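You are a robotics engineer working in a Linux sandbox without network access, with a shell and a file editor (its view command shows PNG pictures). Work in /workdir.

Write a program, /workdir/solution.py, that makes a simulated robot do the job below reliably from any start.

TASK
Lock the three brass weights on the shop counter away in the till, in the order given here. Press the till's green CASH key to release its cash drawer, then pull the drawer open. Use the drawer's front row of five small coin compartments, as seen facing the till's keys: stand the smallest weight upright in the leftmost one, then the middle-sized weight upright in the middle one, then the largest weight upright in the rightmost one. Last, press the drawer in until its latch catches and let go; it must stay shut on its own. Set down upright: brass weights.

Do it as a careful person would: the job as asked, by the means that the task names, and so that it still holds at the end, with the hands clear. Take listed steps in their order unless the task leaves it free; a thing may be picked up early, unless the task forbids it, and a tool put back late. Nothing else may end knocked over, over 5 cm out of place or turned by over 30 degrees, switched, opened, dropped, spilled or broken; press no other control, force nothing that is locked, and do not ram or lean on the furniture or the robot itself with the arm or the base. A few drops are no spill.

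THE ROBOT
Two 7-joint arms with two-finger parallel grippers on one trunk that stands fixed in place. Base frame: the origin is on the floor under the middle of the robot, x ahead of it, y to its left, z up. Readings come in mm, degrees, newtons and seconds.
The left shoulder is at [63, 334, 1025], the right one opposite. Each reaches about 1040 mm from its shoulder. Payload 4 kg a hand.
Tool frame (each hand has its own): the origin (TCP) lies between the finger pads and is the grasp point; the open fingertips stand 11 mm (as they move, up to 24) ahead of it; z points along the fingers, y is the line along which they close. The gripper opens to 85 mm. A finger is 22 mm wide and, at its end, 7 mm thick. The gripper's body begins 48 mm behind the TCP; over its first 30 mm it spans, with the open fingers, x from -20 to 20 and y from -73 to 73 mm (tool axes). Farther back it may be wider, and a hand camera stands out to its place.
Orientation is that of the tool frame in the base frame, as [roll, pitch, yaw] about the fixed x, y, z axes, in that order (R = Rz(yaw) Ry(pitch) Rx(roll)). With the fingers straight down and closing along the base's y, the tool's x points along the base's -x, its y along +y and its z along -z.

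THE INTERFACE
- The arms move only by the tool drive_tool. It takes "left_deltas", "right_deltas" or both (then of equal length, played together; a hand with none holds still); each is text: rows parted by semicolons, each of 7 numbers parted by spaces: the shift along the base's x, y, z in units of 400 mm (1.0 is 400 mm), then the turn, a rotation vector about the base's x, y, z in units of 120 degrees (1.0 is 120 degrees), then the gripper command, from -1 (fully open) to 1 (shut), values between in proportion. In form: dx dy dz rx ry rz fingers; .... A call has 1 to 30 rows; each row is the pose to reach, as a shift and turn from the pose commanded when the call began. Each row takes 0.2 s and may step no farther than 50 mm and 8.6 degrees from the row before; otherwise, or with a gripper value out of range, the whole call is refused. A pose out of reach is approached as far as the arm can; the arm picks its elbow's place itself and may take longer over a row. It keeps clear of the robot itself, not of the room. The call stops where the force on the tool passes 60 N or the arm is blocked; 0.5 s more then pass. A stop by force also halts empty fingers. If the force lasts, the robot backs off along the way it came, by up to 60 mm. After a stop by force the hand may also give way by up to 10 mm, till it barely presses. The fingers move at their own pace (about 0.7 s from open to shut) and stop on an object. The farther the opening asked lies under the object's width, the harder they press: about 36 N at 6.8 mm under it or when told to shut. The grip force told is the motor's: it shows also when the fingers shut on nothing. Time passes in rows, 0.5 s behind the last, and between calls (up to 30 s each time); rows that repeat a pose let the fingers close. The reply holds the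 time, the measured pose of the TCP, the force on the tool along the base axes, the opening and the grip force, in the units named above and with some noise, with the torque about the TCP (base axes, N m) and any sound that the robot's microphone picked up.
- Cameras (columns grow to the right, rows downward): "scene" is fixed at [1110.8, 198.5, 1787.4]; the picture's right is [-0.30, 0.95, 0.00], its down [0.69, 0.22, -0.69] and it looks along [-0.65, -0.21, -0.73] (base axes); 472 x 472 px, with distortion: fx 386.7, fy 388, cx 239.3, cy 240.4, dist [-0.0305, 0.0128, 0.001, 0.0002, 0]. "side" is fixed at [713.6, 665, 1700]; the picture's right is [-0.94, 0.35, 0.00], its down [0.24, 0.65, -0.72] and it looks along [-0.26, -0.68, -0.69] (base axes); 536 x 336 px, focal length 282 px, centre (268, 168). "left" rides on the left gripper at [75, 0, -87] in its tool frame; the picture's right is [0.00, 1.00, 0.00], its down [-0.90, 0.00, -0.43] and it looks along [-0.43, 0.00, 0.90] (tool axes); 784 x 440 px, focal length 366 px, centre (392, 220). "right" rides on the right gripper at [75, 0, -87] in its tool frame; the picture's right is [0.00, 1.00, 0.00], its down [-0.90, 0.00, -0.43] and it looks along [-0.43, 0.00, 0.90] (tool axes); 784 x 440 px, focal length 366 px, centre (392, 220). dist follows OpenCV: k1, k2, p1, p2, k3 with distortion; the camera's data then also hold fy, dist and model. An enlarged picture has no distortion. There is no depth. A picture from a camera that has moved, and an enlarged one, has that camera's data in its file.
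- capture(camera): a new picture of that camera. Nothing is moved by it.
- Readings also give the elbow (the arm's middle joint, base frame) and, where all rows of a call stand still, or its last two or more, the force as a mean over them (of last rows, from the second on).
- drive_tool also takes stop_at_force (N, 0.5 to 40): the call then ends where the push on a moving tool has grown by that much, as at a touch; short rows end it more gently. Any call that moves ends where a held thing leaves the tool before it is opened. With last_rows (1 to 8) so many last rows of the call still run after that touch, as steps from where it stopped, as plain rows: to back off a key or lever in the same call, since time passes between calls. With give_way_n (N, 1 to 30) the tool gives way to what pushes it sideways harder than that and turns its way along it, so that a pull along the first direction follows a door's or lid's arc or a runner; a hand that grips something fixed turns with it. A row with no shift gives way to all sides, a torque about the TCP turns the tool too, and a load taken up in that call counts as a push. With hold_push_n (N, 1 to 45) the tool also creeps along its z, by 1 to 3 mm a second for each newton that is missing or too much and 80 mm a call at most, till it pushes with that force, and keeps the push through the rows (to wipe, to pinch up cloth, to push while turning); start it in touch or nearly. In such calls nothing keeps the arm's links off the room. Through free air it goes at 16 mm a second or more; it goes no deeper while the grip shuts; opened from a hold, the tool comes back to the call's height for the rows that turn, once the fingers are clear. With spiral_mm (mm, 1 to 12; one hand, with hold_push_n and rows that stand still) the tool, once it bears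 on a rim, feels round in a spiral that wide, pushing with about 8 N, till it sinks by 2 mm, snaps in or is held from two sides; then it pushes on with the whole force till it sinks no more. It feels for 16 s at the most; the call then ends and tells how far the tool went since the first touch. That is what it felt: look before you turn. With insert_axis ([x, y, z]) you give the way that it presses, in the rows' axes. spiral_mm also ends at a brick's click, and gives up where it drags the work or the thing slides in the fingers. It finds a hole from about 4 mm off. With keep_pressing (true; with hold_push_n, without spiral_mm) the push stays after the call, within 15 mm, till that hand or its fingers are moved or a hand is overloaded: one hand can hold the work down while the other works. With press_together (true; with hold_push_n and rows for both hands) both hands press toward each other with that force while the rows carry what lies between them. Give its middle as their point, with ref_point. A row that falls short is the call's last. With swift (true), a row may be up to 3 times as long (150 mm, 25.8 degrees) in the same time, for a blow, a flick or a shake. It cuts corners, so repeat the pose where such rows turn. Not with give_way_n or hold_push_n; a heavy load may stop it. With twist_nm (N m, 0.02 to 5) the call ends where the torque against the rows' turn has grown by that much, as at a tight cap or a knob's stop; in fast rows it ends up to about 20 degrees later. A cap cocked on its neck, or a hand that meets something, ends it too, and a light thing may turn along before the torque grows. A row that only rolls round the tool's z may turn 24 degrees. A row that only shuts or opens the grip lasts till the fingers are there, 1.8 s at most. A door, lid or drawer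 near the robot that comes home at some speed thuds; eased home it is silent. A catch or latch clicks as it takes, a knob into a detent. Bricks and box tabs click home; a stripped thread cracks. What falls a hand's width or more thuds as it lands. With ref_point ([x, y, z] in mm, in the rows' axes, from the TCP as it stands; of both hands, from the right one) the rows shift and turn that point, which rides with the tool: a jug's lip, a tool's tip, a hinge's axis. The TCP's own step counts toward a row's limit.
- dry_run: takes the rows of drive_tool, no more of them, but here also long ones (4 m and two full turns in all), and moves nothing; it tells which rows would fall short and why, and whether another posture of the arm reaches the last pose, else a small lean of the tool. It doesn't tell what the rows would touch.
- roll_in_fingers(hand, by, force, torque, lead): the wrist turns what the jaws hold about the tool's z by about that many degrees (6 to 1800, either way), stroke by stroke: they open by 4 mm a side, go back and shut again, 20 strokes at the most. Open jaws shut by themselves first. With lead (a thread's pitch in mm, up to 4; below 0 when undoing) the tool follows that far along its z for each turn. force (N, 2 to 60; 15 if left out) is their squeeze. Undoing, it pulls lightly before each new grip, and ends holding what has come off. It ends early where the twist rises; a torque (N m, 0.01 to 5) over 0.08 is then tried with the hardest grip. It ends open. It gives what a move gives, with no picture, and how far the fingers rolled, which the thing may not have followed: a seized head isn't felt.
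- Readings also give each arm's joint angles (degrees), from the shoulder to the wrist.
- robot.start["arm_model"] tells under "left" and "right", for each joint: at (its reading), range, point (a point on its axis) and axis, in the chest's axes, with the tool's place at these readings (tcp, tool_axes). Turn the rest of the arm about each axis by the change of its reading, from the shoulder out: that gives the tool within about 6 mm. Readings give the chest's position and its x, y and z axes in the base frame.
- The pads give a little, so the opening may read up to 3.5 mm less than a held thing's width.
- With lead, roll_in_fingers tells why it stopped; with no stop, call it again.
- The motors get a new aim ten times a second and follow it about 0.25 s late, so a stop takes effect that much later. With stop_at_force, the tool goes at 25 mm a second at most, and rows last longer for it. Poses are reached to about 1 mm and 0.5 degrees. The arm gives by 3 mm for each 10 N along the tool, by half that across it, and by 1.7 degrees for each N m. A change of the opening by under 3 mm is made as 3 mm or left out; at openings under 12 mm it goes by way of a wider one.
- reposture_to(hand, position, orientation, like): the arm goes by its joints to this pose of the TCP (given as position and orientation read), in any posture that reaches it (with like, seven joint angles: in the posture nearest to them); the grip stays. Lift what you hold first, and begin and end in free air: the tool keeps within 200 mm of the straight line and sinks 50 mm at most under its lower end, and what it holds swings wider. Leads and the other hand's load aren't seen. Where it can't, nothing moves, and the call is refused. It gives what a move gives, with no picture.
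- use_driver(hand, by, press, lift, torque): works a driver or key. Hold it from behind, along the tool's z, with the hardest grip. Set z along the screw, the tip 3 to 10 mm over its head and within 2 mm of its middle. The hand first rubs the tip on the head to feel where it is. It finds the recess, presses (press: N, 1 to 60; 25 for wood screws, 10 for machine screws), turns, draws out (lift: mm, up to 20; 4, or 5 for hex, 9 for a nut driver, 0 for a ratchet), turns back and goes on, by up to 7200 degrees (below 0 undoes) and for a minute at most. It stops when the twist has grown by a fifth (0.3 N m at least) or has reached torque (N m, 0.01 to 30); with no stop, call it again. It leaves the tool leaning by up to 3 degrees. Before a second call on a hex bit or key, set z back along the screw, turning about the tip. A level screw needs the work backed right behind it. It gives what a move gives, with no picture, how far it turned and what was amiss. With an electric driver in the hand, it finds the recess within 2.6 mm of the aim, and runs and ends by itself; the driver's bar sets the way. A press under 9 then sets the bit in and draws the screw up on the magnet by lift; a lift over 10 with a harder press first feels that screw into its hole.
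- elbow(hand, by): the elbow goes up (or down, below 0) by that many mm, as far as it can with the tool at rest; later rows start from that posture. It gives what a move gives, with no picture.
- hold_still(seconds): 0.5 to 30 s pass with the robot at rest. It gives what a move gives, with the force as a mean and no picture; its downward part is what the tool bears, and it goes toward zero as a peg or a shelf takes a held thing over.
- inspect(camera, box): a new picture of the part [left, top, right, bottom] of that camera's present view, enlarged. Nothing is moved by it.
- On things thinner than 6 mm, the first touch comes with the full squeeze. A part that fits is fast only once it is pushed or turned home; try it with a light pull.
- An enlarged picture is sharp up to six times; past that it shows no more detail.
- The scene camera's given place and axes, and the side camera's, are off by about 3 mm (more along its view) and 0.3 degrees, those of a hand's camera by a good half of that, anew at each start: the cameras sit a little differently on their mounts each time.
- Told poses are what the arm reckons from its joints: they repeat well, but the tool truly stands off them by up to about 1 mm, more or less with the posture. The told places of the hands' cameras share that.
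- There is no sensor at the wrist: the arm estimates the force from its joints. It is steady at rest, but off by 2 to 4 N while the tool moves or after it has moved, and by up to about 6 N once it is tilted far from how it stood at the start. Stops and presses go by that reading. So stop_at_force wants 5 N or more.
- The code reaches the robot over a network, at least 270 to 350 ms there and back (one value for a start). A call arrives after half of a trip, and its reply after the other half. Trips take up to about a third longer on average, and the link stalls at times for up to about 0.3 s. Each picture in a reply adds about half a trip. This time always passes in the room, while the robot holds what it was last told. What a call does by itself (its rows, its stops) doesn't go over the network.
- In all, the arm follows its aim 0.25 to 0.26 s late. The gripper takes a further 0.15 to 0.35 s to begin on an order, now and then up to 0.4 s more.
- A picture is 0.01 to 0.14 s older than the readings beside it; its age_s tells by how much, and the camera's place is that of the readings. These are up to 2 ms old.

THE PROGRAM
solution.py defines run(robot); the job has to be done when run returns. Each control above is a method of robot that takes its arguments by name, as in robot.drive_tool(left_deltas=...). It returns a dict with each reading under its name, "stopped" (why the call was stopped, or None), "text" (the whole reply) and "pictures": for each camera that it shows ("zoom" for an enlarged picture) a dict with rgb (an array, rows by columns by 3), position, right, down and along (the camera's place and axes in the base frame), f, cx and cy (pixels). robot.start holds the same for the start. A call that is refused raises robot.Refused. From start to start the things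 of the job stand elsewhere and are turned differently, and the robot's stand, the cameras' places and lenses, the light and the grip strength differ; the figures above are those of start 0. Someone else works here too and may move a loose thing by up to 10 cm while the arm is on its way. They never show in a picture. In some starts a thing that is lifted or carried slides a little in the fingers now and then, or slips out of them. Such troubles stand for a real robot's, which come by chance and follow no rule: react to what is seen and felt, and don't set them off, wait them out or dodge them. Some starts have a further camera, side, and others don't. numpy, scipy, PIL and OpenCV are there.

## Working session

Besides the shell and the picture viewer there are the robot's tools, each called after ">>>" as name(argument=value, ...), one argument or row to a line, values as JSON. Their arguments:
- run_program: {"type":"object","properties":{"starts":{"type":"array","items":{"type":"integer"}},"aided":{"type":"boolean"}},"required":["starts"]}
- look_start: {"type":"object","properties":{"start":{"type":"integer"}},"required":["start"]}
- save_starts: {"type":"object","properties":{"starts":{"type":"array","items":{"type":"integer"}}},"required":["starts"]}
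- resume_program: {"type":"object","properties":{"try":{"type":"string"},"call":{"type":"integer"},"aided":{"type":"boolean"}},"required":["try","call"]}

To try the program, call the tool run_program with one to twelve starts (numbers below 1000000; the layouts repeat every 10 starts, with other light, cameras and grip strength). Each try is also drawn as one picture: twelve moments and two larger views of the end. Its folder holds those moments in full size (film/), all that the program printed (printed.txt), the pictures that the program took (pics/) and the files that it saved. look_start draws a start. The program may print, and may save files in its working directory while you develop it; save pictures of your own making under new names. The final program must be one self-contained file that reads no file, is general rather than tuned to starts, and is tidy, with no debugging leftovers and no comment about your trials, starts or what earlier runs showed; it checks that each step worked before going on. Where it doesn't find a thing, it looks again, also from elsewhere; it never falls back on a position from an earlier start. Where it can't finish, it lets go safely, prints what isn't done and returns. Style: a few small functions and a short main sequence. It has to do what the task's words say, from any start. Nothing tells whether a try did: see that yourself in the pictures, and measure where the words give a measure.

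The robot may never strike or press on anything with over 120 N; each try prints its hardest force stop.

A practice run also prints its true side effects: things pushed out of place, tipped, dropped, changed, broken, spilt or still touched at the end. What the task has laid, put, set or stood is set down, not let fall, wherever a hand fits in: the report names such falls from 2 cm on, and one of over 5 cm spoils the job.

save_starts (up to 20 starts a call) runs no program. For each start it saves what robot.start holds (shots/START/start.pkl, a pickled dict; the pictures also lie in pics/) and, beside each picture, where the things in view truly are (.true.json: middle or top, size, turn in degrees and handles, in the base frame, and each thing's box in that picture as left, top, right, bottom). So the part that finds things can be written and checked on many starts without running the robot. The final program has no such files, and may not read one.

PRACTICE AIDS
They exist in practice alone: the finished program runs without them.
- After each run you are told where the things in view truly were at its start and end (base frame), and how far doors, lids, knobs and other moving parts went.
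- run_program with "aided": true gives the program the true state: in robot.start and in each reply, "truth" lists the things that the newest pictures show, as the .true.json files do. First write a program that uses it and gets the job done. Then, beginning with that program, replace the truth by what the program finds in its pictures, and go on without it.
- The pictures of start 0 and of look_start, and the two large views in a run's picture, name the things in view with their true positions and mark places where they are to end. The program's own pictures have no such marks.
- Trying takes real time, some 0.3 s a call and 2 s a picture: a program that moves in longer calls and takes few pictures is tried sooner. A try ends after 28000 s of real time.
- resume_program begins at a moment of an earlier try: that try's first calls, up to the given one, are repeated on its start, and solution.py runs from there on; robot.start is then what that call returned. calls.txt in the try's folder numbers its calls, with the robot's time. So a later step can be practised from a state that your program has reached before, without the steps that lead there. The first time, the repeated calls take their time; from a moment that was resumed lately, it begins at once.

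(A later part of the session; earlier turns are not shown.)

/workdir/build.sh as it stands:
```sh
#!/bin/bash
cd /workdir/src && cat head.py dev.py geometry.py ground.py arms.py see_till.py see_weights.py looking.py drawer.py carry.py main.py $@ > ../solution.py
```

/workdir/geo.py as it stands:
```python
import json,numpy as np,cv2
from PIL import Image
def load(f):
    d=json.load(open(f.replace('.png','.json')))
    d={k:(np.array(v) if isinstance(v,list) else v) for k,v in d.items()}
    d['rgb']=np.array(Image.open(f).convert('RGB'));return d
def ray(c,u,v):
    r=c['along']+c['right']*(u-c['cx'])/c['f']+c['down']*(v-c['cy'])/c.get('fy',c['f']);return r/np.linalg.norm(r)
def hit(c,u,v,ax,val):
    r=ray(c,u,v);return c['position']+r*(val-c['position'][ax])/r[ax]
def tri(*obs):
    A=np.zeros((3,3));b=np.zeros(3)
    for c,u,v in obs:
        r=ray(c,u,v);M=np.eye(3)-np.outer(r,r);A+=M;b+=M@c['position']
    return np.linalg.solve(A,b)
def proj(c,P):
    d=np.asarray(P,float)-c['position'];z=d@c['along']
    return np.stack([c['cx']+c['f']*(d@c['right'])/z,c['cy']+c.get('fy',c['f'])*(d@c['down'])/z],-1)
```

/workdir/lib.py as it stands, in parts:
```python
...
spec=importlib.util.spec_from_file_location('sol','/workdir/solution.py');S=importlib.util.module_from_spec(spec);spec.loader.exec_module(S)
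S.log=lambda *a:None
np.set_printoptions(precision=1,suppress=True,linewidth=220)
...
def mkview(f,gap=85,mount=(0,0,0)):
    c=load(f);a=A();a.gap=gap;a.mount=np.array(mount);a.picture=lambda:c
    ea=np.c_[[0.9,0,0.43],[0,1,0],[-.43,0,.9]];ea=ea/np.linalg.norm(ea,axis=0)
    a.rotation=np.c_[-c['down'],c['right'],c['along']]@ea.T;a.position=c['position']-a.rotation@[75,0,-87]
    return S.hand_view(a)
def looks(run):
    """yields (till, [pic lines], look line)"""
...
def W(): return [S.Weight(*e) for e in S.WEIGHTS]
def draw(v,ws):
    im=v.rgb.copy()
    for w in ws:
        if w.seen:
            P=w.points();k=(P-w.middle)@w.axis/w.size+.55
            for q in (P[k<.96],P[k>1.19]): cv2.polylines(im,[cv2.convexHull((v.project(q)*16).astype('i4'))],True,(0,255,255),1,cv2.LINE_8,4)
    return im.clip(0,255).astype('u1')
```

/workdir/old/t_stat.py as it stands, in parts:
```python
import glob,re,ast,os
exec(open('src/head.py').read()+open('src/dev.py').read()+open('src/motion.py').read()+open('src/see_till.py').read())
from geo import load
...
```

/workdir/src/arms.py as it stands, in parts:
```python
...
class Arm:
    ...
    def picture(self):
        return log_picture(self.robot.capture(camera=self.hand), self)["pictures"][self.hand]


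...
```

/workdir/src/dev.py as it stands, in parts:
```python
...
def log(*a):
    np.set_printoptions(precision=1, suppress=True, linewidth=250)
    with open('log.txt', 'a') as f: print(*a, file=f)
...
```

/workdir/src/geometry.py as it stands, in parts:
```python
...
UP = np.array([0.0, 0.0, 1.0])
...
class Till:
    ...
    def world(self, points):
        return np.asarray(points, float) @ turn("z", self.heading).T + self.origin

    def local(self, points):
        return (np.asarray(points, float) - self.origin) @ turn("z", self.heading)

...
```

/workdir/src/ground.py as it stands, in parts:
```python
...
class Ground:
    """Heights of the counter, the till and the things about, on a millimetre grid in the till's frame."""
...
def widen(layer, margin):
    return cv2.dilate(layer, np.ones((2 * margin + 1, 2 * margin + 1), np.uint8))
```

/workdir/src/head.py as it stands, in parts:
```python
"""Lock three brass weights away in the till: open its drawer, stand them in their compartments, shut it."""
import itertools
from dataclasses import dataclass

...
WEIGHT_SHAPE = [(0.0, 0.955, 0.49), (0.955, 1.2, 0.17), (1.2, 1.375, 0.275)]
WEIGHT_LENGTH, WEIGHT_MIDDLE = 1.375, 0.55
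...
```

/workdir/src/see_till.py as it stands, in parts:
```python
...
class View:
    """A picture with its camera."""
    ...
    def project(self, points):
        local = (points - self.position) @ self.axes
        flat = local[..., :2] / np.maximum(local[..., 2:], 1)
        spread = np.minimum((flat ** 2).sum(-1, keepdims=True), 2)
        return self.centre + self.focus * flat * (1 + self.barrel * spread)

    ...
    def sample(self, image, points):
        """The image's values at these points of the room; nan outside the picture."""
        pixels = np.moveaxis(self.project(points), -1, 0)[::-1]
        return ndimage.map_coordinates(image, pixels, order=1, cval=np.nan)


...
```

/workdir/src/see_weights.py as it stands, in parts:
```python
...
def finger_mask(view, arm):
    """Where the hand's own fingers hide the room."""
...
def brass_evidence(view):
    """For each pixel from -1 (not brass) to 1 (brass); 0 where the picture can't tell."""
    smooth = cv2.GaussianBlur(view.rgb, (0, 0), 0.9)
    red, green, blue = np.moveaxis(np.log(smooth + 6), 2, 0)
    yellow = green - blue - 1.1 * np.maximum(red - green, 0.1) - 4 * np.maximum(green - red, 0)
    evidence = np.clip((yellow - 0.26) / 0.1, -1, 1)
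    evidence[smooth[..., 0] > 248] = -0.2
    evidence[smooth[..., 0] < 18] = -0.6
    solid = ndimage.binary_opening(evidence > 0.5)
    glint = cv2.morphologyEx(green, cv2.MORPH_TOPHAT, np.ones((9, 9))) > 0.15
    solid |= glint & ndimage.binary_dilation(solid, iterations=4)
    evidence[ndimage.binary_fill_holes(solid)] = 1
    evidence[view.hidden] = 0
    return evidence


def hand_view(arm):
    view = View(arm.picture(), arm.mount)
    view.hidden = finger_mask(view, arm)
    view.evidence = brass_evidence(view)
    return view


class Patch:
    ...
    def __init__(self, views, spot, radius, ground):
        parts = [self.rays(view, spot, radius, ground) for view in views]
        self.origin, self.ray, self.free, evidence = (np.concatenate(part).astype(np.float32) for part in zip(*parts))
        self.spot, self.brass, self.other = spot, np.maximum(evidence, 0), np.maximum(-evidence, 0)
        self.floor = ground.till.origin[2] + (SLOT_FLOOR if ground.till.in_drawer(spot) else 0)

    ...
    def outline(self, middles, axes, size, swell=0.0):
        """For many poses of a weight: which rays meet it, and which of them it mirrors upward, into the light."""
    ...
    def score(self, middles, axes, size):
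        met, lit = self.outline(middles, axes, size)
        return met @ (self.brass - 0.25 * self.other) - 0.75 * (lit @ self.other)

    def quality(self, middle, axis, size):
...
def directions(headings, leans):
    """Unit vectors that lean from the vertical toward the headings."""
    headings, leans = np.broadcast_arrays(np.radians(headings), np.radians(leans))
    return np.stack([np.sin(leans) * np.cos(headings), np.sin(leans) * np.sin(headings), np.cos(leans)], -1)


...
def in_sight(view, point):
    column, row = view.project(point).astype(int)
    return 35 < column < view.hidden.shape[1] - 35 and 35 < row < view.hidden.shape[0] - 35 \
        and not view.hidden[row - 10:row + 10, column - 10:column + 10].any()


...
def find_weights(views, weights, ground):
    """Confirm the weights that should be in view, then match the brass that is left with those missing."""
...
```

>>> run_program(
  starts=[1,2,3,8],
  aided=true,
)

```text
start 1: the program ran to its end; ended at 394 s after 150 calls; force stops 0; side effects: none; picture: runs/012_start1/film.png
truly, at the start (base frame, mm): till cash key middle [717.0, -339.0, 1034.0], slid to -0.0 (shut 0.0, open 2.0); till cash drawer middle [765.0, -220.0, 916.0], slid to 0.0 (shut 0.0, open 300.0); small brass weight middle [720.0, 10.0, 897.0], turned 90.0 degrees; middle brass weight middle [700.0, 300.0, 902.0], turned 90.0 degrees; large brass weight middle [700.0, 210.0, 910.0], turned 90.0 degrees
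truly, at the end (base frame, mm): till cash key middle [717.0, -339.0, 1034.0], slid to -0.0 (shut 0.0, open 2.0); till cash drawer middle [765.0, -220.0, 916.0], slid to -0.0 (shut 0.0, open 300.0); small brass weight middle [684.0, -94.0, 920.0], turned 121.0 degrees; middle brass weight middle [686.0, -220.0, 925.0], turned 44.0 degrees; third till coin slot top [683.0, -220.0, 903.0], turned -90.0 degrees; large brass weight middle [681.0, -347.0, 933.0], turned 60.0 degrees; right till coin slot top [683.0, -345.0, 903.0], turned -90.0 degrees; till one key middle [740.0, -195.0, 1041.0], slid to -0.0 (shut 0.0, open 2.0); till five key middle [763.0, -219.0, 1048.0], slid to -0.0 (shut 0.0, open 2.0); till void key middle [786.0, -339.0, 1056.0], slid to -0.0 (shut 0.0, open 2.0); rubber stamp middle [690.0, 110.0, 919.0], turned 90.0 degrees
truly, parts that move: till cash key slides from 0 (shut) to 2 (open) mm: -0 at the start, -0 to 1.3 on the way, -0 at the end; till cash drawer slides from 0 (shut) to 300 (open) mm: 0 at the start, 0 to 219.8 on the way, -0 at the end; till one key slides from 0 (shut) to 2 (open) mm: -0 at the start, -0 to -0 on the way, -0 at the end; till five key slides from 0 (shut) to 2 (open) mm: -0 at the start, -0 to -0 on the way, -0 at the end; till void key slides from 0 (shut) to 2 (open) mm: -0 at the start, -0 to -0 on the way, -0 at the end; shop counter fourth drawer slides from 0 (shut) to 340 (open) mm: 0 at the start, 0 to 0 on the way, 0 at the end; shop counter third drawer slides from 0 (shut) to 340 (open) mm: 0 at the start, 0 to 0 on the way, 0 at the end

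start 2: the program ran to its end; ended at 2035 s after 804 calls; force stops 0; side effects: none; picture: runs/012_start2/film.png
truly, at the start (base frame, mm): till cash key middle [617.0, -289.0, 1034.0], slid to -0.0 (shut 0.0, open 2.0); till cash drawer middle [665.0, -170.0, 916.0], slid to 0.0 (shut 0.0, open 300.0); small brass weight middle [620.0, 83.0, 897.0], turned 90.0 degrees; left till coin slot top [583.0, -45.0, 903.0], turned -90.0 degrees; middle brass weight middle [600.0, 373.0, 902.0], turned 90.0 degrees; large brass weight middle [600.0, 283.0, 910.0], turned 90.0 degrees; till one key middle [640.0, -145.0, 1041.0], slid to -0.0 (shut 0.0, open 2.0); till five key middle [663.0, -169.0, 1048.0], slid to -0.0 (shut 0.0, open 2.0); rubber stamp middle [590.0, 183.0, 919.0], turned 90.0 degrees; till void key middle [686.0, -289.0, 1056.0], slid to -0.0 (shut 0.0, open 2.0)
truly, at the end (base frame, mm): till cash key middle [617.0, -289.0, 1034.0], slid to -0.0 (shut 0.0, open 2.0); till cash drawer middle [665.0, -170.0, 916.0], slid to -0.0 (shut 0.0, open 300.0); small brass weight middle [586.0, -46.0, 920.0], turned 129.0 degrees; middle brass weight middle [587.0, -171.0, 925.0], turned -127.0 degrees; large brass weight middle [583.0, -286.0, 933.0], turned 89.0 degrees; till one key middle [640.0, -145.0, 1041.0], slid to -0.0 (shut 0.0, open 2.0); till five key middle [663.0, -169.0, 1048.0], slid to -0.0 (shut 0.0, open 2.0); till void key middle [686.0, -289.0, 1056.0], slid to -0.0 (shut 0.0, open 2.0)
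truly, parts that move: till cash key slides from 0 (shut) to 2 (open) mm: -0 at the start, -0 to 1.4 on the way, -0 at the end; till cash drawer slides from 0 (shut) to 300 (open) mm: 0 at the start, 0 to 219.7 on the way, -0 at the end; till one key slides from 0 (shut) to 2 (open) mm: -0 at the start, -0 to -0 on the way, -0 at the end; till five key slides from 0 (shut) to 2 (open) mm: -0 at the start, -0 to -0 on the way, -0 at the end; till void key slides from 0 (shut) to 2 (open) mm: -0 at the start, -0 to -0 on the way, -0 at the end; shop counter fourth drawer slides from 0 (shut) to 340 (open) mm: 0 at the start, 0 to 0 on the way, 0 at the end; shop counter third drawer slides from 0 (shut) to 340 (open) mm: 0 at the start, 0 to 0 on the way, 0 at the end
Not done: the middle weight does not stand in its compartment.

start 3: the program ran to its end; ended at 643 s after 256 calls; force stops 0; side effects: none; picture: runs/012_start3/film.png
truly, at the start (base frame, mm): till cash key middle [667.0, -339.0, 1034.0], slid to -0.0 (shut 0.0, open 2.0); till cash drawer middle [715.0, -220.0, 916.0], slid to 0.0 (shut 0.0, open 300.0); small brass weight middle [670.0, 150.0, 897.0], turned 90.0 degrees; left till coin slot top [632.0, -95.0, 903.0], turned -90.0 degrees; middle brass weight middle [650.0, 440.0, 902.0], turned 90.0 degrees; third till coin slot top [632.0, -220.0, 903.0], turned -90.0 degrees; large brass weight middle [650.0, 350.0, 910.0], turned 90.0 degrees; right till coin slot top [632.0, -345.0, 903.0], turned -90.0 degrees
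truly, at the end (base frame, mm): till cash key middle [667.0, -339.0, 1034.0], slid to -0.0 (shut 0.0, open 2.0); till cash drawer middle [715.0, -220.0, 916.0], slid to -0.0 (shut 0.0, open 300.0); small brass weight middle [636.0, -95.0, 920.0], turned 83.0 degrees; middle brass weight middle [636.0, -220.0, 925.0], turned 44.0 degrees; large brass weight middle [633.0, -344.0, 933.0], turned 75.0 degrees; till one key middle [690.0, -195.0, 1041.0], slid to -0.0 (shut 0.0, open 2.0); till five key middle [713.0, -219.0, 1048.0], slid to -0.0 (shut 0.0, open 2.0); till void key middle [736.0, -339.0, 1056.0], slid to -0.0 (shut 0.0, open 2.0)
truly, parts that move: till cash key slides from 0 (shut) to 2 (open) mm: -0 at the start, -0 to 1.4 on the way, -0 at the end; till cash drawer slides from 0 (shut) to 300 (open) mm: 0 at the start, 0 to 219.5 on the way, -0 at the end; till one key slides from 0 (shut) to 2 (open) mm: -0 at the start, -0 to -0 on the way, -0 at the end; till five key slides from 0 (shut) to 2 (open) mm: -0 at the start, -0 to -0 on the way, -0 at the end; till void key slides from 0 (shut) to 2 (open) mm: -0 at the start, -0 to -0 on the way, -0 at the end; shop counter fourth drawer slides from 0 (shut) to 340 (open) mm: 0 at the start, 0 to 0 on the way, 0 at the end; shop counter third drawer slides from 0 (shut) to 340 (open) mm: 0 at the start, 0 to 0 on the way, 0 at the end

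start 8: the program ran to its end; ended at 1532 s after 657 calls; force stops 0; side effects: weight tipped; picture: runs/012_start8/film.png
truly, at the start (base frame, mm): till cash key middle [747.0, 267.0, 1034.0], slid to -0.0 (shut 0.0, open 2.0); till cash drawer middle [697.0, 385.0, 916.0], slid to 0.0 (shut 0.0, open 300.0); small brass weight middle [515.0, 503.0, 897.0], turned 135.0 degrees; middle brass weight middle [296.0, 694.0, 902.0], turned 135.0 degrees; large brass weight middle [359.0, 631.0, 910.0], turned 135.0 degrees; right till coin slot top [726.0, 239.0, 903.0], turned -45.0 degrees
truly, at the end (base frame, mm): till cash key middle [747.0, 267.0, 1034.0], slid to -0.0 (shut 0.0, open 2.0); till cash drawer middle [697.0, 385.0, 916.0], slid to -0.0 (shut 0.0, open 300.0); middle brass weight middle [641.0, 325.0, 918.0], turned 153.0 degrees; large brass weight middle [725.0, 237.0, 933.0], turned 135.0 degrees; right till coin slot top [726.0, 239.0, 903.0], turned -45.0 degrees; till one key middle [661.0, 385.0, 1041.0], slid to -0.0 (shut 0.0, open 2.0); till five key middle [694.0, 385.0, 1048.0], slid to -0.0 (shut 0.0, open 2.0); till void key middle [795.0, 316.0, 1056.0], slid to -0.0 (shut 0.0, open 2.0); rubber stamp middle [423.0, 553.0, 919.0], turned 135.0 degrees
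truly, parts that move: till cash key slides from 0 (shut) to 2 (open) mm: -0 at the start, -0 to 1.6 on the way, -0 at the end; till cash drawer slides from 0 (shut) to 300 (open) mm: 0 at the start, 0 to 220.4 on the way, -0 at the end; till five key slides from 0 (shut) to 2 (open) mm: -0 at the start, -0 to -0 on the way, -0 at the end; till one key slides from 0 (shut) to 2 (open) mm: -0 at the start, -0 to -0 on the way, -0 at the end; till void key slides from 0 (shut) to 2 (open) mm: -0 at the start, -0 to -0 on the way, -0 at the end; shop counter fourth drawer slides from 0 (shut) to 340 (open) mm: 0 at the start, 0 to 0 on the way, 0 at the end
Not done: the middle weight does not stand in its compartment.
```

```bash
cd /workdir && python3 brief.py 012 | uniq -c | cut -c5-200 | head -150
```

```text
  1 == runs/012_start1
  1   TILLERR [0.2 1.3 0.2]
  1   look sml small[124, 232, 14] lean 0/0 err [-0.3, 2.9, 0.4]
  1   look sml
  1   PLAN small w 14 g 28 [116, 232, 51] 22 -> [-142, 125, 74] 22
  2   look sml
  1   PLAN middle w 32 g 56 [102, 523, 37] 12 -> [-130, 3, 60] 12
  2   look sml
  1   PLAN large w 43 g 67 [101, 439, 47] 40 -> [-132, -116, 70] 40
  1   look sml
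  1   printed: 
  1 == runs/012_start2
  1   TILLERR [ 1.  -0.7 -0.1]
  2   look sml
  1   PLAN small w 25 g 49 [124, 254, 33] 0 -> [-131, 125, 56] 0
  2   look sml
  1   PLAN middle w 32 g 56 [103, 543, 37] 0 -> [-127, 0, 60] 0
  2   look sml
  1   PLAN large w 43 g 67 [103, 460, 50] 22 -> [-134, -120, 73] 22
  1   look sml large[-136, -133, 44] lean 90/0 err [-2.7, -11.0, -9.1]
  2   no plan there is no room for the fingers
  1   no plan no arm reaches there
  1   DRAG large [-134.3 -130.4   64.4] [-0. 20.  0.]
  1   look sm middle[-128, -3, 48] lean 50/0 err [-0.5, -0.5, 5.7]
  1   look sml middle[-127, -2, 38] lean 90/0 err [-2.7, -7.0, -6.6] large[-135, -116, 59] lean 145/0 err [1.7, 1.8, 0.8]
  2   no plan there is no room for the fingers
  1   PLAN middle w 32 g 39 [-126, -1, 54] 0 -> [121, 251, 31] 0
  1   look sml
  1   PLAN middle w 32 g 56 [125, 253, 37] 0 -> [-127, 0, 60] 0
  1   look sml
  1   look sml large[-134, -114, 55] lean 42/0 err [0.2, -2.4, 5.9]
  1   PLAN large w 43 g 57 [-135, -125, 78] 10 -> [-133, -118, 72] 32
  1   there [-1.7  2.1] 0.7989603013548158
  1    ! right 12 [ 364.7 -289.2  978.6] gap 33.3 F [0.5, 1.0 ['stopped in row 5 (right hand): the held thing left the tool; the commanded pose is now the measured one']
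  1   landed [ 0.9 -0.7 27.2] False
  1   look sml large[-125, -124, 54] lean 57/57 err [0.4, -2.3, 0.7]
  3   no plan there is no room for the fingers
  1   DRAG large [-117.6 -101.6   81.9] [-14.1 -14.1   0. ]
  1   look sm middle[-131, -14, 38] lean 90/0 err [-5.7, -17.5, -6.6]
  1   look sml middle[-127, -4, 38] lean 90/0 err [-2.5, -7.2, -6.6] large[-127, -127, 44] lean 90/55 err [1.5, -2.9, -13.1]
  2   no plan there is no room for the fingers
  1   PLAN middle w 32 g 39 [-126, -2, 54] 0 -> [121, 251, 31] 0
  1   look sml
  1   PLAN middle w 32 g 56 [124, 256, 37] 12 -> [-126, 3, 60] 12
  1   look sml middle[-128, -5, 38] lean 90/0 err [0.0, -7.8, -6.6]
  2   no plan there is no room for the fingers
  1   PLAN middle w 32 g 39 [-127, -9, 54] 0 -> [116, 250, 31] 0
  1   look sml middle[-128, -4, 38] lean 90/0 err [-0.8, -6.8, -6.6]
  2   no plan there is no room for the fingers
  1   PLAN middle w 32 g 39 [-128, -2, 58] 0 -> [122, 250, 35] 0
  1   look sml
  1   PLAN middle w 32 g 56 [125, 250, 37] 0 -> [-126, 0, 60] 0
  1   look sml middle[-126, -4, 38] lean 90/0 err [-2.0, -7.4, -6.6]
  2   no plan there is no room for the fingers
  1   PLAN middle w 32 g 39 [-126, -3, 54] 0 -> [121, 251, 31] 0
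  1   look sml
  1   PLAN middle w 32 g 56 [124, 252, 37] 0 -> [-126, 0, 60] 0
  1   look sml middle[-127, -4, 38] lean 90/0 err [-2.0, -7.3, -6.6]
  2   no plan there is no room for the fingers
  1   PLAN middle w 32 g 39 [-127, -2, 54] 0 -> [122, 250, 31] 0
  1   look sml
  1   PLAN middle w 32 g 56 [125, 249, 37] 0 -> [-126, 0, 60] 0
  1   look sml middle[-126, -3, 38] lean 90/0 err [-0.4, -7.4, -6.6]
  2   no plan there is no room for the fingers
  1   PLAN middle w 32 g 39 [-126, -2, 54] 0 -> [120, 252, 31] 0
  1   look sml
  1   PLAN middle w 32 g 56 [121, 253, 37] 0 -> [-126, 0, 60] 0
  1   there [-18.3 -32.9] 0.0
  1   look sml
  1   PLAN middle w 32 g 56 [166, 304, 42] 12 -> [-130, 3, 65] 12
  1   look sml middle[-131, -3, 38] lean 90/0 err [-2.2, -6.7, -6.6]
  2   no plan there is no room for the fingers
  1   PLAN middle w 32 g 39 [-130, -2, 54] 0 -> [122, 250, 31] 0
  1   look sml
  1   PLAN middle w 32 g 56 [124, 250, 42] 0 -> [-130, 0, 65] 0
  1   look sml middle[-130, -3, 38] lean 90/0 err [-2.0, -6.5, -6.6]
  1   look sml large[-127, -125, 58] lean 53/55 err [0.7, -1.6, 3.9]
  1   PLAN large w 24 g 38 [-125, -91, 90] 31 -> [-134, -131, 93] 22
  1   landed [-0.1  0.1 32.7] True
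  1   landed [-0.1 -3.9 16.5] True
  1   look sml large[-128, -133, 44] lean 90/0 err [-3.0, -8.6, -9.1]
  3   no plan there is no room for the fingers
  1   DRAG large [-126.9 -130.3   64.4] [-0. 20.  0.]
  1   look sm small[-130, 123, 35] lean 90/0 err [-0.6, -5.2, -4.8] middle[-129, -2, 50] lean 151/0 err [1.8, 0.7, 1.1]
  2   no plan there is no room for the fingers
  1   PLAN small w 25 g 32 [-129, 124, 51] 0 -> [120, 251, 28] 0
  1   look sm
  1   PLAN small w 25 g 49 [121, 252, 33] 0 -> [-130, 125, 56] 0
  1   look sm
  1   look sml large[-128, -119, 44] lean 90/0 err [-3.0, -9.1, -9.1]
  2   no plan there is no room for the fingers
  1   PLAN large w 43 g 50 [-129, -120, 57] 20 -> [120, 249, 34] 20
  1   look sml
  1   PLAN large w 43 g 67 [121, 256, 50] 12 -> [-134, -122, 73] 12
  1   look sml large[-134, -129, 44] lean 90/0 err [-0.7, -10.4, -9.1]
  3   no plan there is no room for the fingers
  1   DRAG large [-133.7 -125.9   64.4] [-0. 20.  0.]
  1   look sl small[-130, 122, 37] lean 0/0 err [1.0, -2.8, 0.1] large[-130, -2, 44] lean 90/0 err [1.9, 107.5, -9.1]
  1   look sm middle[-129, -4, 38] lean 90/0 err [-0.1, -7.8, -6.6]
  1   look sml large[-134, -120, 55] lean 129/0 err [-4.0, -8.6, -2.3]
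  3   no plan there is no room for the fingers
  1   DRAG large [-131.  -115.9   85.3] [-3.   5.2  0. ]
  1   look sm middle[-130, -9, 38] lean 90/0 err [0.9, -4.4, -6.6]
  1   look sml
  1   printed: Not done: the middle weight does not stand in its compartment.
  1 == runs/012_start3
  1   TILLERR [-0.4 -0.7  0.8]
  1   look s
  1   look sml middle[105, 658, 17] lean 0/0 err [-0.2, -3.0, 0.5]
  1   look sml
  1   PLAN small w 25 g 49 [124, 369, 33] 0 -> [-130, 125, 56] 0
  1   there [ -2.8 -40.5] 0.0
  1   look sml
  1   PLAN small w 25 g 49 [101, 413, 33] 0 -> [-130, 125, 56] 0
  1    ! left 30 [664.1  59.2 979.4] gap 16.8 F [-0.1, -0.8,  ['stopped in row 9 (left hand): the held thing left the tool; the commanded pose is now the measured one']
  1   look sml small[95, 300, 12] lean 90/90 err [-0.8, -1.5, 1.1]
  2   no plan there is no room for the fingers
  1   PLAN small w 25 g 49 [93, 298, 28] 15 -> [108, 318, 28] 15
  1   look sml small[112, 320, 12] lean 90/90 err [-0.3, -0.9, 1.1]
  1   no plan there is no room for the fingers
  1   PLAN small w 25 g 39 [103, 312, 27] 42 -> [114, 334, 26] 48
  1   look sml
  1   PLAN small w 25 g 49 [109, 316, 33] 0 -> [-130, 125, 56] 0
  2   look sml
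  1   PLAN middle w 32 g 56 [103, 661, 42] 12 -> [-129, 3, 65] 12
  2   look sml
  1   PLAN large w 43 g 67 [104, 576, 48] 32 -> [-132, -118, 72] 32
  1    ! left 30 [ 669.9  317.3 1012.5] gap 33.6 F [-0.5, 0.3 ['stopped in row 6 (left hand): the held thing left the tool; the commanded pose is now the measured one']
  1   look sml
  1   PLAN large w 43 g 67 [104, 575, 48] 32 -> [-132, -118, 72] 32
  1   landed [0.3 0.6 6.5] True
  1   look sml
  1   printed: 
  1 == runs/012_start8
  1   TILLERR [ 0.2 -0.   1. ]
  1   look sml small[125, 214, 14] lean 0/0 err [-0.4, 2.7, 1.3] large[105, 410, 24] lean 0/0 err [2.7, -0.6, 0.5]
  1   look sml
  1   PLAN small w 25 g 49 [125, 215, 37] 12 -> [-129, 123, 60] 12
  2   look sml
  1   PLAN middle w 32 g 56 [104, 502, 37] 0 -> [-126, 0, 60] 0
  1    ! left 30 [ 500.3  496.3 1036. ] gap 21.3 F [0.5, -1.0 ['stopped in row 18 (left hand): the held thing left the tool; the commanded pose is now the measured one']
  1   look sml
  1   PLAN middle w 32 g 56 [131, 239, 31] 0 -> [-126, 0, 54] 0
  1    ! left 23 [ 506.9  320.8 1006.4] gap 22.4 F [-0.7, -0. ['heard: thud', 'stopped in row 16 (left hand): the held thing left the tool; the commanded pose is now the measured one']
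  1   look sml
  1   PLAN middle w 18 g 25 [8, 103, 82] 0 -> [-134, 0, 82] 0
  1    ! left 18 [ 484.6  183.7 1019.4] gap 8.7 F [-1.4, 0.7, ['stopped in row 17 (left hand): the held thing left the tool; the commanded pose is now the measured one']
  1   look sml middle[-124, -9, 38] lean 90/90 err [0.5, 1.4, 1.5]
  3   no plan there is no room for the fingers
  1   DRAG middle [-122.3   -7.8   53.5] [-5.   8.7  0. ]
```

```bash
cd /workdir && python3 brief.py 012_start8 | uniq -c | cut -c5-170 | tail -n +18 | grep -v "no plan" | head -44; cat > t_fit.py <<'EOF'
from lib import *
import pickle
ims=[]
for run,ks in [(a.split(':')[0],list(map(int,a.split(':')[1].split(',')))) for a in sys.argv[1:]]:
    for k,(till,pics,l) in enumerate(looks(run)):
        if k not in ks: continue
        vs=[mkview(*p[:3]) for p in pics];g=S.Ground(till);ws=W()
        ev=[v.evidence.copy() for v in vs]
        S.find_weights(vs,ws,g)
        spot=till.world(np.array(re.match(r'LOOK \[(.*?)\]',l)[1].split(),float))
        row=[]
        for v,e in zip(vs,ev):
            c,r=v.project(spot).astype(int);c=np.clip(c,75,709);r=np.clip(r,60,380)
            crop=lambda im:cv2.resize(im[r-60:r+60,c-75:c+75],None,fx=2.2,fy=2.2,interpolation=cv2.INTER_CUBIC)
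            row+=[crop((255*(draw(v,ws)/255)**0.6).astype('u1')),crop(np.dstack([((e+1)*127).astype('u1')]*3))]
        ims.append(np.hstack(row))
Image.fromarray(np.vstack(ims)).save('my/a.png')
EOF
python3 t_fit.py 012_start2:4,6,8,15 012_start1:6
```

```text
  1   look sml middle[-128, 0, 38] lean 90/90 err [2.3, 0.6, 1.5]
  1   look sml middle[-129, 0, 38] lean 90/90 err [1.3, 0.3, 1.5]
  1   DRAG middle [-126.8    0.8   53.5] [-5.8 -1.6  0. ]
  1   look sml middle[-136, -2, 38] lean 90/90 err [1.2, 0.6, 1.5]
  1   look sml middle[-137, -2, 38] lean 90/90 err [0.8, 0.1, 1.5]
  1   DRAG middle [-135.    -1.1   53.5] [5.8 1.6 0. ]
  1   look sml middle[-130, 0, 38] lean 90/90 err [1.8, 0.5, 1.5]
  1   look sml middle[-130, 0, 38] lean 90/90 err [1.6, 0.0, 1.5]
  1   DRAG middle [-128.1    0.3   53.5] [6. 0. 0.]
  1   look sml middle[-124, -1, 38] lean 90/90 err [1.4, 0.5, 1.5]
  1   look sml middle[-124, -1, 38] lean 90/90 err [0.9, 0.1, 1.5]
  1   DRAG middle [-122.1    0.    53.5] [-10.   0.   0.]
  1   look sml middle[-135, -1, 38] lean 90/90 err [2.6, 1.5, 1.5]
  1   look sml middle[-136, 0, 38] lean 90/90 err [1.7, 1.2, 1.5]
  1   DRAG middle [-133.6    0.4   53.5] [ 6. -0.  0.]
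  1   look sml middle[-128, -2, 38] lean 90/90 err [1.8, 1.5, 1.5]
  1   look sml middle[-129, -2, 38] lean 90/90 err [1.4, 1.4, 1.5]
  1   DRAG middle [-126.6   -0.7   53.5] [-6.  0.  0.]
  1   look sml middle[-135, -1, 38] lean 90/90 err [1.8, 0.9, 1.5]
  1   look sml middle[-136, -2, 38] lean 90/90 err [1.2, -0.1, 1.5]
  1   DRAG middle [-134.1   -1.    53.5] [ 6. -0.  0.]
  1   look sml middle[-128, -2, 38] lean 90/90 err [2.1, 1.0, 1.5]
  1   look sml middle[-129, -2, 38] lean 90/90 err [1.3, 0.9, 1.5]
  1   DRAG middle [-127.    -0.9   53.5] [-5.8  1.6  0. ]
  1   look sml middle[-135, -1, 38] lean 90/90 err [2.2, 1.3, 1.5]
  1   look sml middle[-136, 0, 38] lean 90/90 err [1.4, 1.3, 1.5]
  1   DRAG middle [-133.8    0.8   53.5] [10. -0.  0.]
  1   look sml middle[-124, 0, 38] lean 90/90 err [1.2, 0.4, 1.5]
  1   look sml middle[-124, -1, 38] lean 90/90 err [1.4, 0.5, 1.5]
  1   DRAG middle [-121.5    0.1   53.5] [-9.7  2.6  0. ]
  1   look sml middle[-134, 2, 38] lean 90/90 err [2.3, 1.0, 1.5]
  1   look sml middle[-134, 2, 38] lean 90/90 err [2.1, 0.7, 1.5]
  1   DRAG middle [-132.2    2.5   53.5] [ 5.2 -3.   0. ]
  1   look sml middle[-126, -2, 38] lean 90/90 err [2.7, 0.7, 1.5]
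  1   look sml middle[-127, -1, 38] lean 90/90 err [1.7, 0.9, 1.5]
  1   DRAG middle [-124.6   -0.5   53.5] [-6. -0.  0.]
  1   look sml middle[-134, -2, 38] lean 90/90 err [2.1, 1.0, 1.5]
  1   look sml middle[-135, -2, 38] lean 90/90 err [1.3, 1.2, 1.5]
  1   DRAG middle [-132.4   -0.8   53.5] [6. 0. 0.]
  1   look sml middle[-129, -3, 38] lean 90/90 err [1.3, 0.7, 1.5]
  1   look sml middle[-129, -2, 38] lean 90/90 err [1.0, 0.6, 1.5]
  1   look sml
  1   PLAN large w 43 g 67 [104, 412, 51] 0 -> [-136, -125, 74] 0
  1   look sml
```

View /workdir/my/a.png

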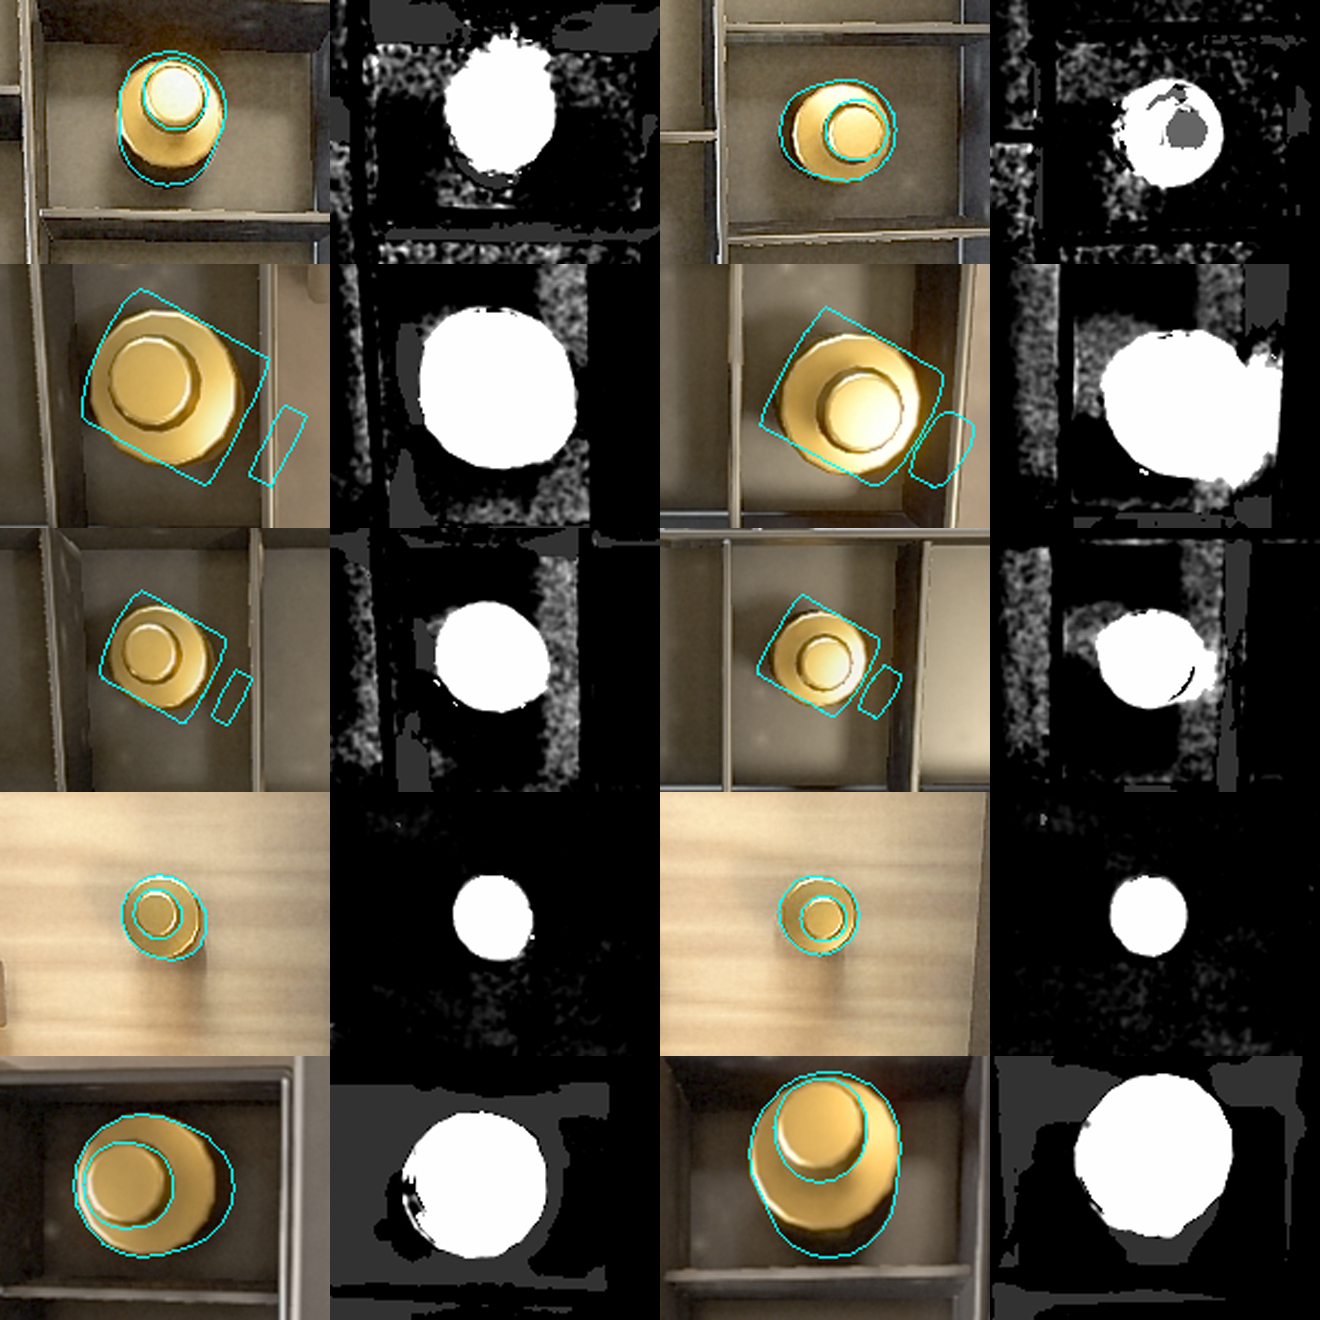

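```bash
cd /workdir && python3 - <<'EOF'
def sub(f, a, b, n=1):
    s=open(f).read()
    assert s.count(a)>=1, (f,a)
    open(f,'w').write(s.replace(a,b) if n==0 else s.replace(a,b,n))
f='src/see_weights.py'
sub(f,'''    evidence[smooth[..., 0] > 248] = -0.2
''','''    evidence = np.minimum(evidence, np.clip((smooth[..., 0] / widen(smooth[..., 0], 8) - 0.3) / 0.15, 0, 1))
    evidence[smooth[..., 0] > 248] = -0.2
''')
sub(f,'''def hand_view(arm):
    view = View(arm.picture(), arm.mount)
    view.hidden = finger_mask(view, arm)
    view.evidence = brass_evidence(view)
    return view
''','''def edge_field(view):
    """For each pixel a complex number: how clear an edge it lies on, at twice the angle of that edge."""
    smooth = np.log(cv2.GaussianBlur(view.rgb, (0, 0), 0.8) + 30)
    down, right = np.gradient(smooth, axis=(0, 1))
    strength = (down ** 2 + right ** 2).sum(2)
    field = ((down - 1j * right) ** 2).sum(2) / (0.6 * strength + 0.4 * widen(strength, 2) + 0.002)
    return ndimage.gaussian_filter(field * ~view.hidden, 0.8)


def hand_view(arm):
    view = View(arm.picture(), arm.mount)
    view.hidden = finger_mask(view, arm)
    view.evidence, view.edges = brass_evidence(view), edge_field(view)
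    return view


@functools.cache
def contours():
    """A weight's rims and flanks: points, steps along them, and which are visible from each degree off its axis."""
    points, steps = [], []
    for low, high, radius in WEIGHT_SHAPE:
        for side, height in itertools.product((-1, 1), np.arange(low + 0.04, high, 0.08)):
            points.append([0, side * radius, height])
            steps.append([0, 0, 0.08])
        for height, angle in itertools.product((low, high) if radius > 0.2 else (), np.arange(0, 2 * np.pi, 0.08 / radius)):
            points.append([radius * np.cos(angle), radius * np.sin(angle), height])
            steps.append([-0.08 * np.sin(angle), 0.08 * np.cos(angle), 0])
    march = np.array(points)[:, None] + directions(0, np.arange(181))[:, None, None] * np.arange(0.02, 1.5, 0.03)[:, None]
    hidden = np.any([(march[..., 2] > low) & (march[..., 2] < high) & (np.hypot(march[..., 0], march[..., 1]) < radius - 0.001)
                     for low, high, radius in WEIGHT_SHAPE], axis=(0, 3))
    return np.array(points) - WEIGHT_MIDDLE * UP, np.array(steps), ~hidden


def edge_support(view, middles, axes, size):
    """For many poses of a weight: how much of its contours, in diameters, the picture shows as edges."""
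    points, steps, visible = contours()
    sights = view.position - middles
    distances = np.linalg.norm(sights, axis=1, keepdims=True)
    sides = np.cross(axes, sights) + 1e-6
    sides /= np.linalg.norm(sides, axis=1, keepdims=True)
    frames = size * np.stack([np.cross(sides, axes), sides, axes], 1)
    places = middles[:, None] + points @ frames
    along = (view.project(places + steps @ frames) - view.project(places)) @ [1, 1j] + 1e-9
    support = np.nan_to_num((view.sample(view.edges, places) * np.conj(along) / along).real)
    shown = visible[np.degrees(np.arccos(np.clip((axes * sights / distances).sum(1), -1, 1))).round().astype(int)]
    return ((support - 0.15) * shown * np.abs(along) * distances / view.focus[0] / size).sum(1)
''')
sub(f,"        self.spot, self.brass, self.other = spot,","        self.views, self.spot, self.brass, self.other = views, spot,")
sub(f,'''        met, lit = self.outline(middles, axes, size)
        return met @ (self.brass - 0.25 * self.other) - 0.75 * (lit @ self.other)
''','''        """For many poses of a weight: how well they agree with the colours and the edges seen."""
        met, lit = self.outline(middles, axes, size)
        colours = (met @ (self.brass - 0.25 * self.other) - 0.75 * (lit @ self.other)) / (self.brass.sum() + 20)
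        return colours + EDGE * np.mean([edge_support(view, middles, axes, size) for view in self.views], axis=0)
''')
open(f,'a').write("EDGE = 0.15\n")
sub('src/head.py',"import itertools\n","import functools\nimport itertools\n")
EOF
./build.sh
cat > t_set.py <<'EOF'
"""fit every weight that is in sight in the logged looks, against the truth"""
from lib import *
import multiprocessing as mp,os
def one(job):
    run,k,till,pics,l=job
    vs=[mkview(*p[:3]) for p in pics];g=S.Ground(till);ws=W();out=[]
    t0=time.time();S.find_weights(vs,ws,g);dt=time.time()-t0
    for w in ws:
        t=[t for t in pics[-1][3] if t[0][:5]==w.name[:5]]
        if not t: continue
        c=np.array(t[0][1]);tilt=t[0][2]
        if not all(S.in_sight(v,c) for v in vs) and not w.seen: continue
        if not w.seen: out.append((run,k,w.name,tilt,None,till.local(c)));continue
        out.append((run,k,w.name,tilt,(np.degrees(np.arccos(w.axis[2])),w.middle+w.axis*w.size*.1375-c),till.local(c)))
    return out,dt
if __name__=='__main__':
    for a in sys.argv[2:]:
        if '=' in a: exec('S.'+a)
    jobs=[(r[5:],k,*x) for pat in sys.argv[1].split(',') for r in sorted(glob.glob(f'runs/{pat}*')) for k,x in enumerate(looks(r[5:]))]
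    with mp.Pool(2) as p: res=p.map(one,jobs)
    R=[r for o,_ in res for r in o];bad=0;E={}
    for run,k,n,tilt,f,loc in R:
        if f is None: print('MISS',run,k,n,tilt,loc);bad+=1;continue
        if abs(f[0]-tilt)>12 or np.hypot(*f[1][:2])>4: print('BAD',run,k,n,tilt,round(f[0]),f[1],loc);bad+=1;continue
        E.setdefault((('stand' if tilt<5 else 'lie' if 85<tilt<95 else 'lean'),bool(loc[0]<40)),[]).append(f[1])
    print(len(R),'bad',bad,'time',np.mean([d for _,d in res]).round(1))
    for k,e in E.items(): e=np.array(e);print(k,len(e),'rms',np.sqrt((e**2).mean(0)).round(2).tolist(),'max',np.abs(e).max(0))
EOF
export OMP_NUM_THREADS=1 OPENBLAS_NUM_THREADS=1; time python3 t_set.py 012 | tail -40
```

```text
Traceback (most recent call last):
  File "/workdir/t_set.py", line 20, in <module>
    with mp.Pool(2) as p: res=p.map(one,jobs)
                              ~~~~~^^^^^^^^^^
_pickle.PicklingError: Can't pickle <class 'sol.Till'>: import of module 'sol' failed

real	0m0.503s
user	0m0.425s
sys	0m0.065s
```

```bash
cd /workdir && sed -i "s/^S.log=lambda/sys.modules['sol']=S\nS.log=lambda/" lib.py && export OMP_NUM_THREADS=1 OPENBLAS_NUM_THREADS=1; time python3 t_set.py 012 | tail -40
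```

```text
BAD 012_start2 12 large 57 90 [ -0.9  -6.  -12.1] [-123.8 -117.2   56.1]
BAD 012_start2 14 large 55 90 [ -0.8 -19.  -13.1] [-127.8 -118.2   57.1]
BAD 012_start2 19 large 55 90 [ -0.  -15.2 -13.1] [-127.8 -118.2   57.1]
BAD 012_start2 23 large 55 90 [ -0.4 -15.4 -13.1] [-127.8 -118.2   57.1]
BAD 012_start2 26 large 55 90 [ -0.  -15.6 -13.1] [-127.8 -118.2   57.1]
BAD 012_start2 28 large 55 90 [ -0.4 -14.8 -13.1] [-127.8 -118.2   57.1]
BAD 012_start2 31 middle 0 64 [ 2.6 -0.1 14.3] [-129.7   -0.2   45.1]
183 bad 7 time 1.1
('stand', False) 49 rms [0.54, 1.32, 0.58] max [1.4 2.9 1.3]
('stand', True) 94 rms [0.74, 1.36, 0.77] max [1.6 2.9 1.3]
('lean', True) 1 rms [0.34, 1.03, 0.13] max [0.3 1.  0.1]
('lie', False) 2 rms [0.4, 1.53, 1.1] max [0.5 1.7 1.1]
('lie', True) 30 rms [1.53, 0.9, 1.48] max [2.3 1.7 1.5]
real	1m3.282s
user	2m0.078s
sys	0m2.732s
```

```bash
cd /workdir && export OMP_NUM_THREADS=1 OPENBLAS_NUM_THREADS=1; sed -i "s/spot=till.world(np.array(re.match(r'LOOK \\\\\[(.\*?)\\\\\]',l)\[1\].split(),float))/spot=np.array([t for t in pics[-1][3] if t[0][:5]==NAME[:5]][0][1])/; s/^ims=\[\]/ims=[]/; s/for run,ks in \[(a.split(':')\[0\],list(map(int,a.split(':')\[1\].split(',')))) for a in sys.argv\[1:\]\]:/for run,ks,NAME in [(a.split(':')[0],list(map(int,a.split(':')[1].split(','))),a.split(':')[2]) for a in sys.argv[1:]]:/; s/crop(np.dstack(\[((e+1)\*127).astype('u1')\]\*3))/crop(np.dstack([(e+1)*60,(e+1)*60+abs(v.edges)*130,(e+1)*60+abs(v.edges)*130]).clip(0,255).astype('u1'))/" t_fit.py; python3 t_fit.py 012_start2:12,14:large 012_start2:31:middle 012_start8:9:middle
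```

```text
(no output)
```

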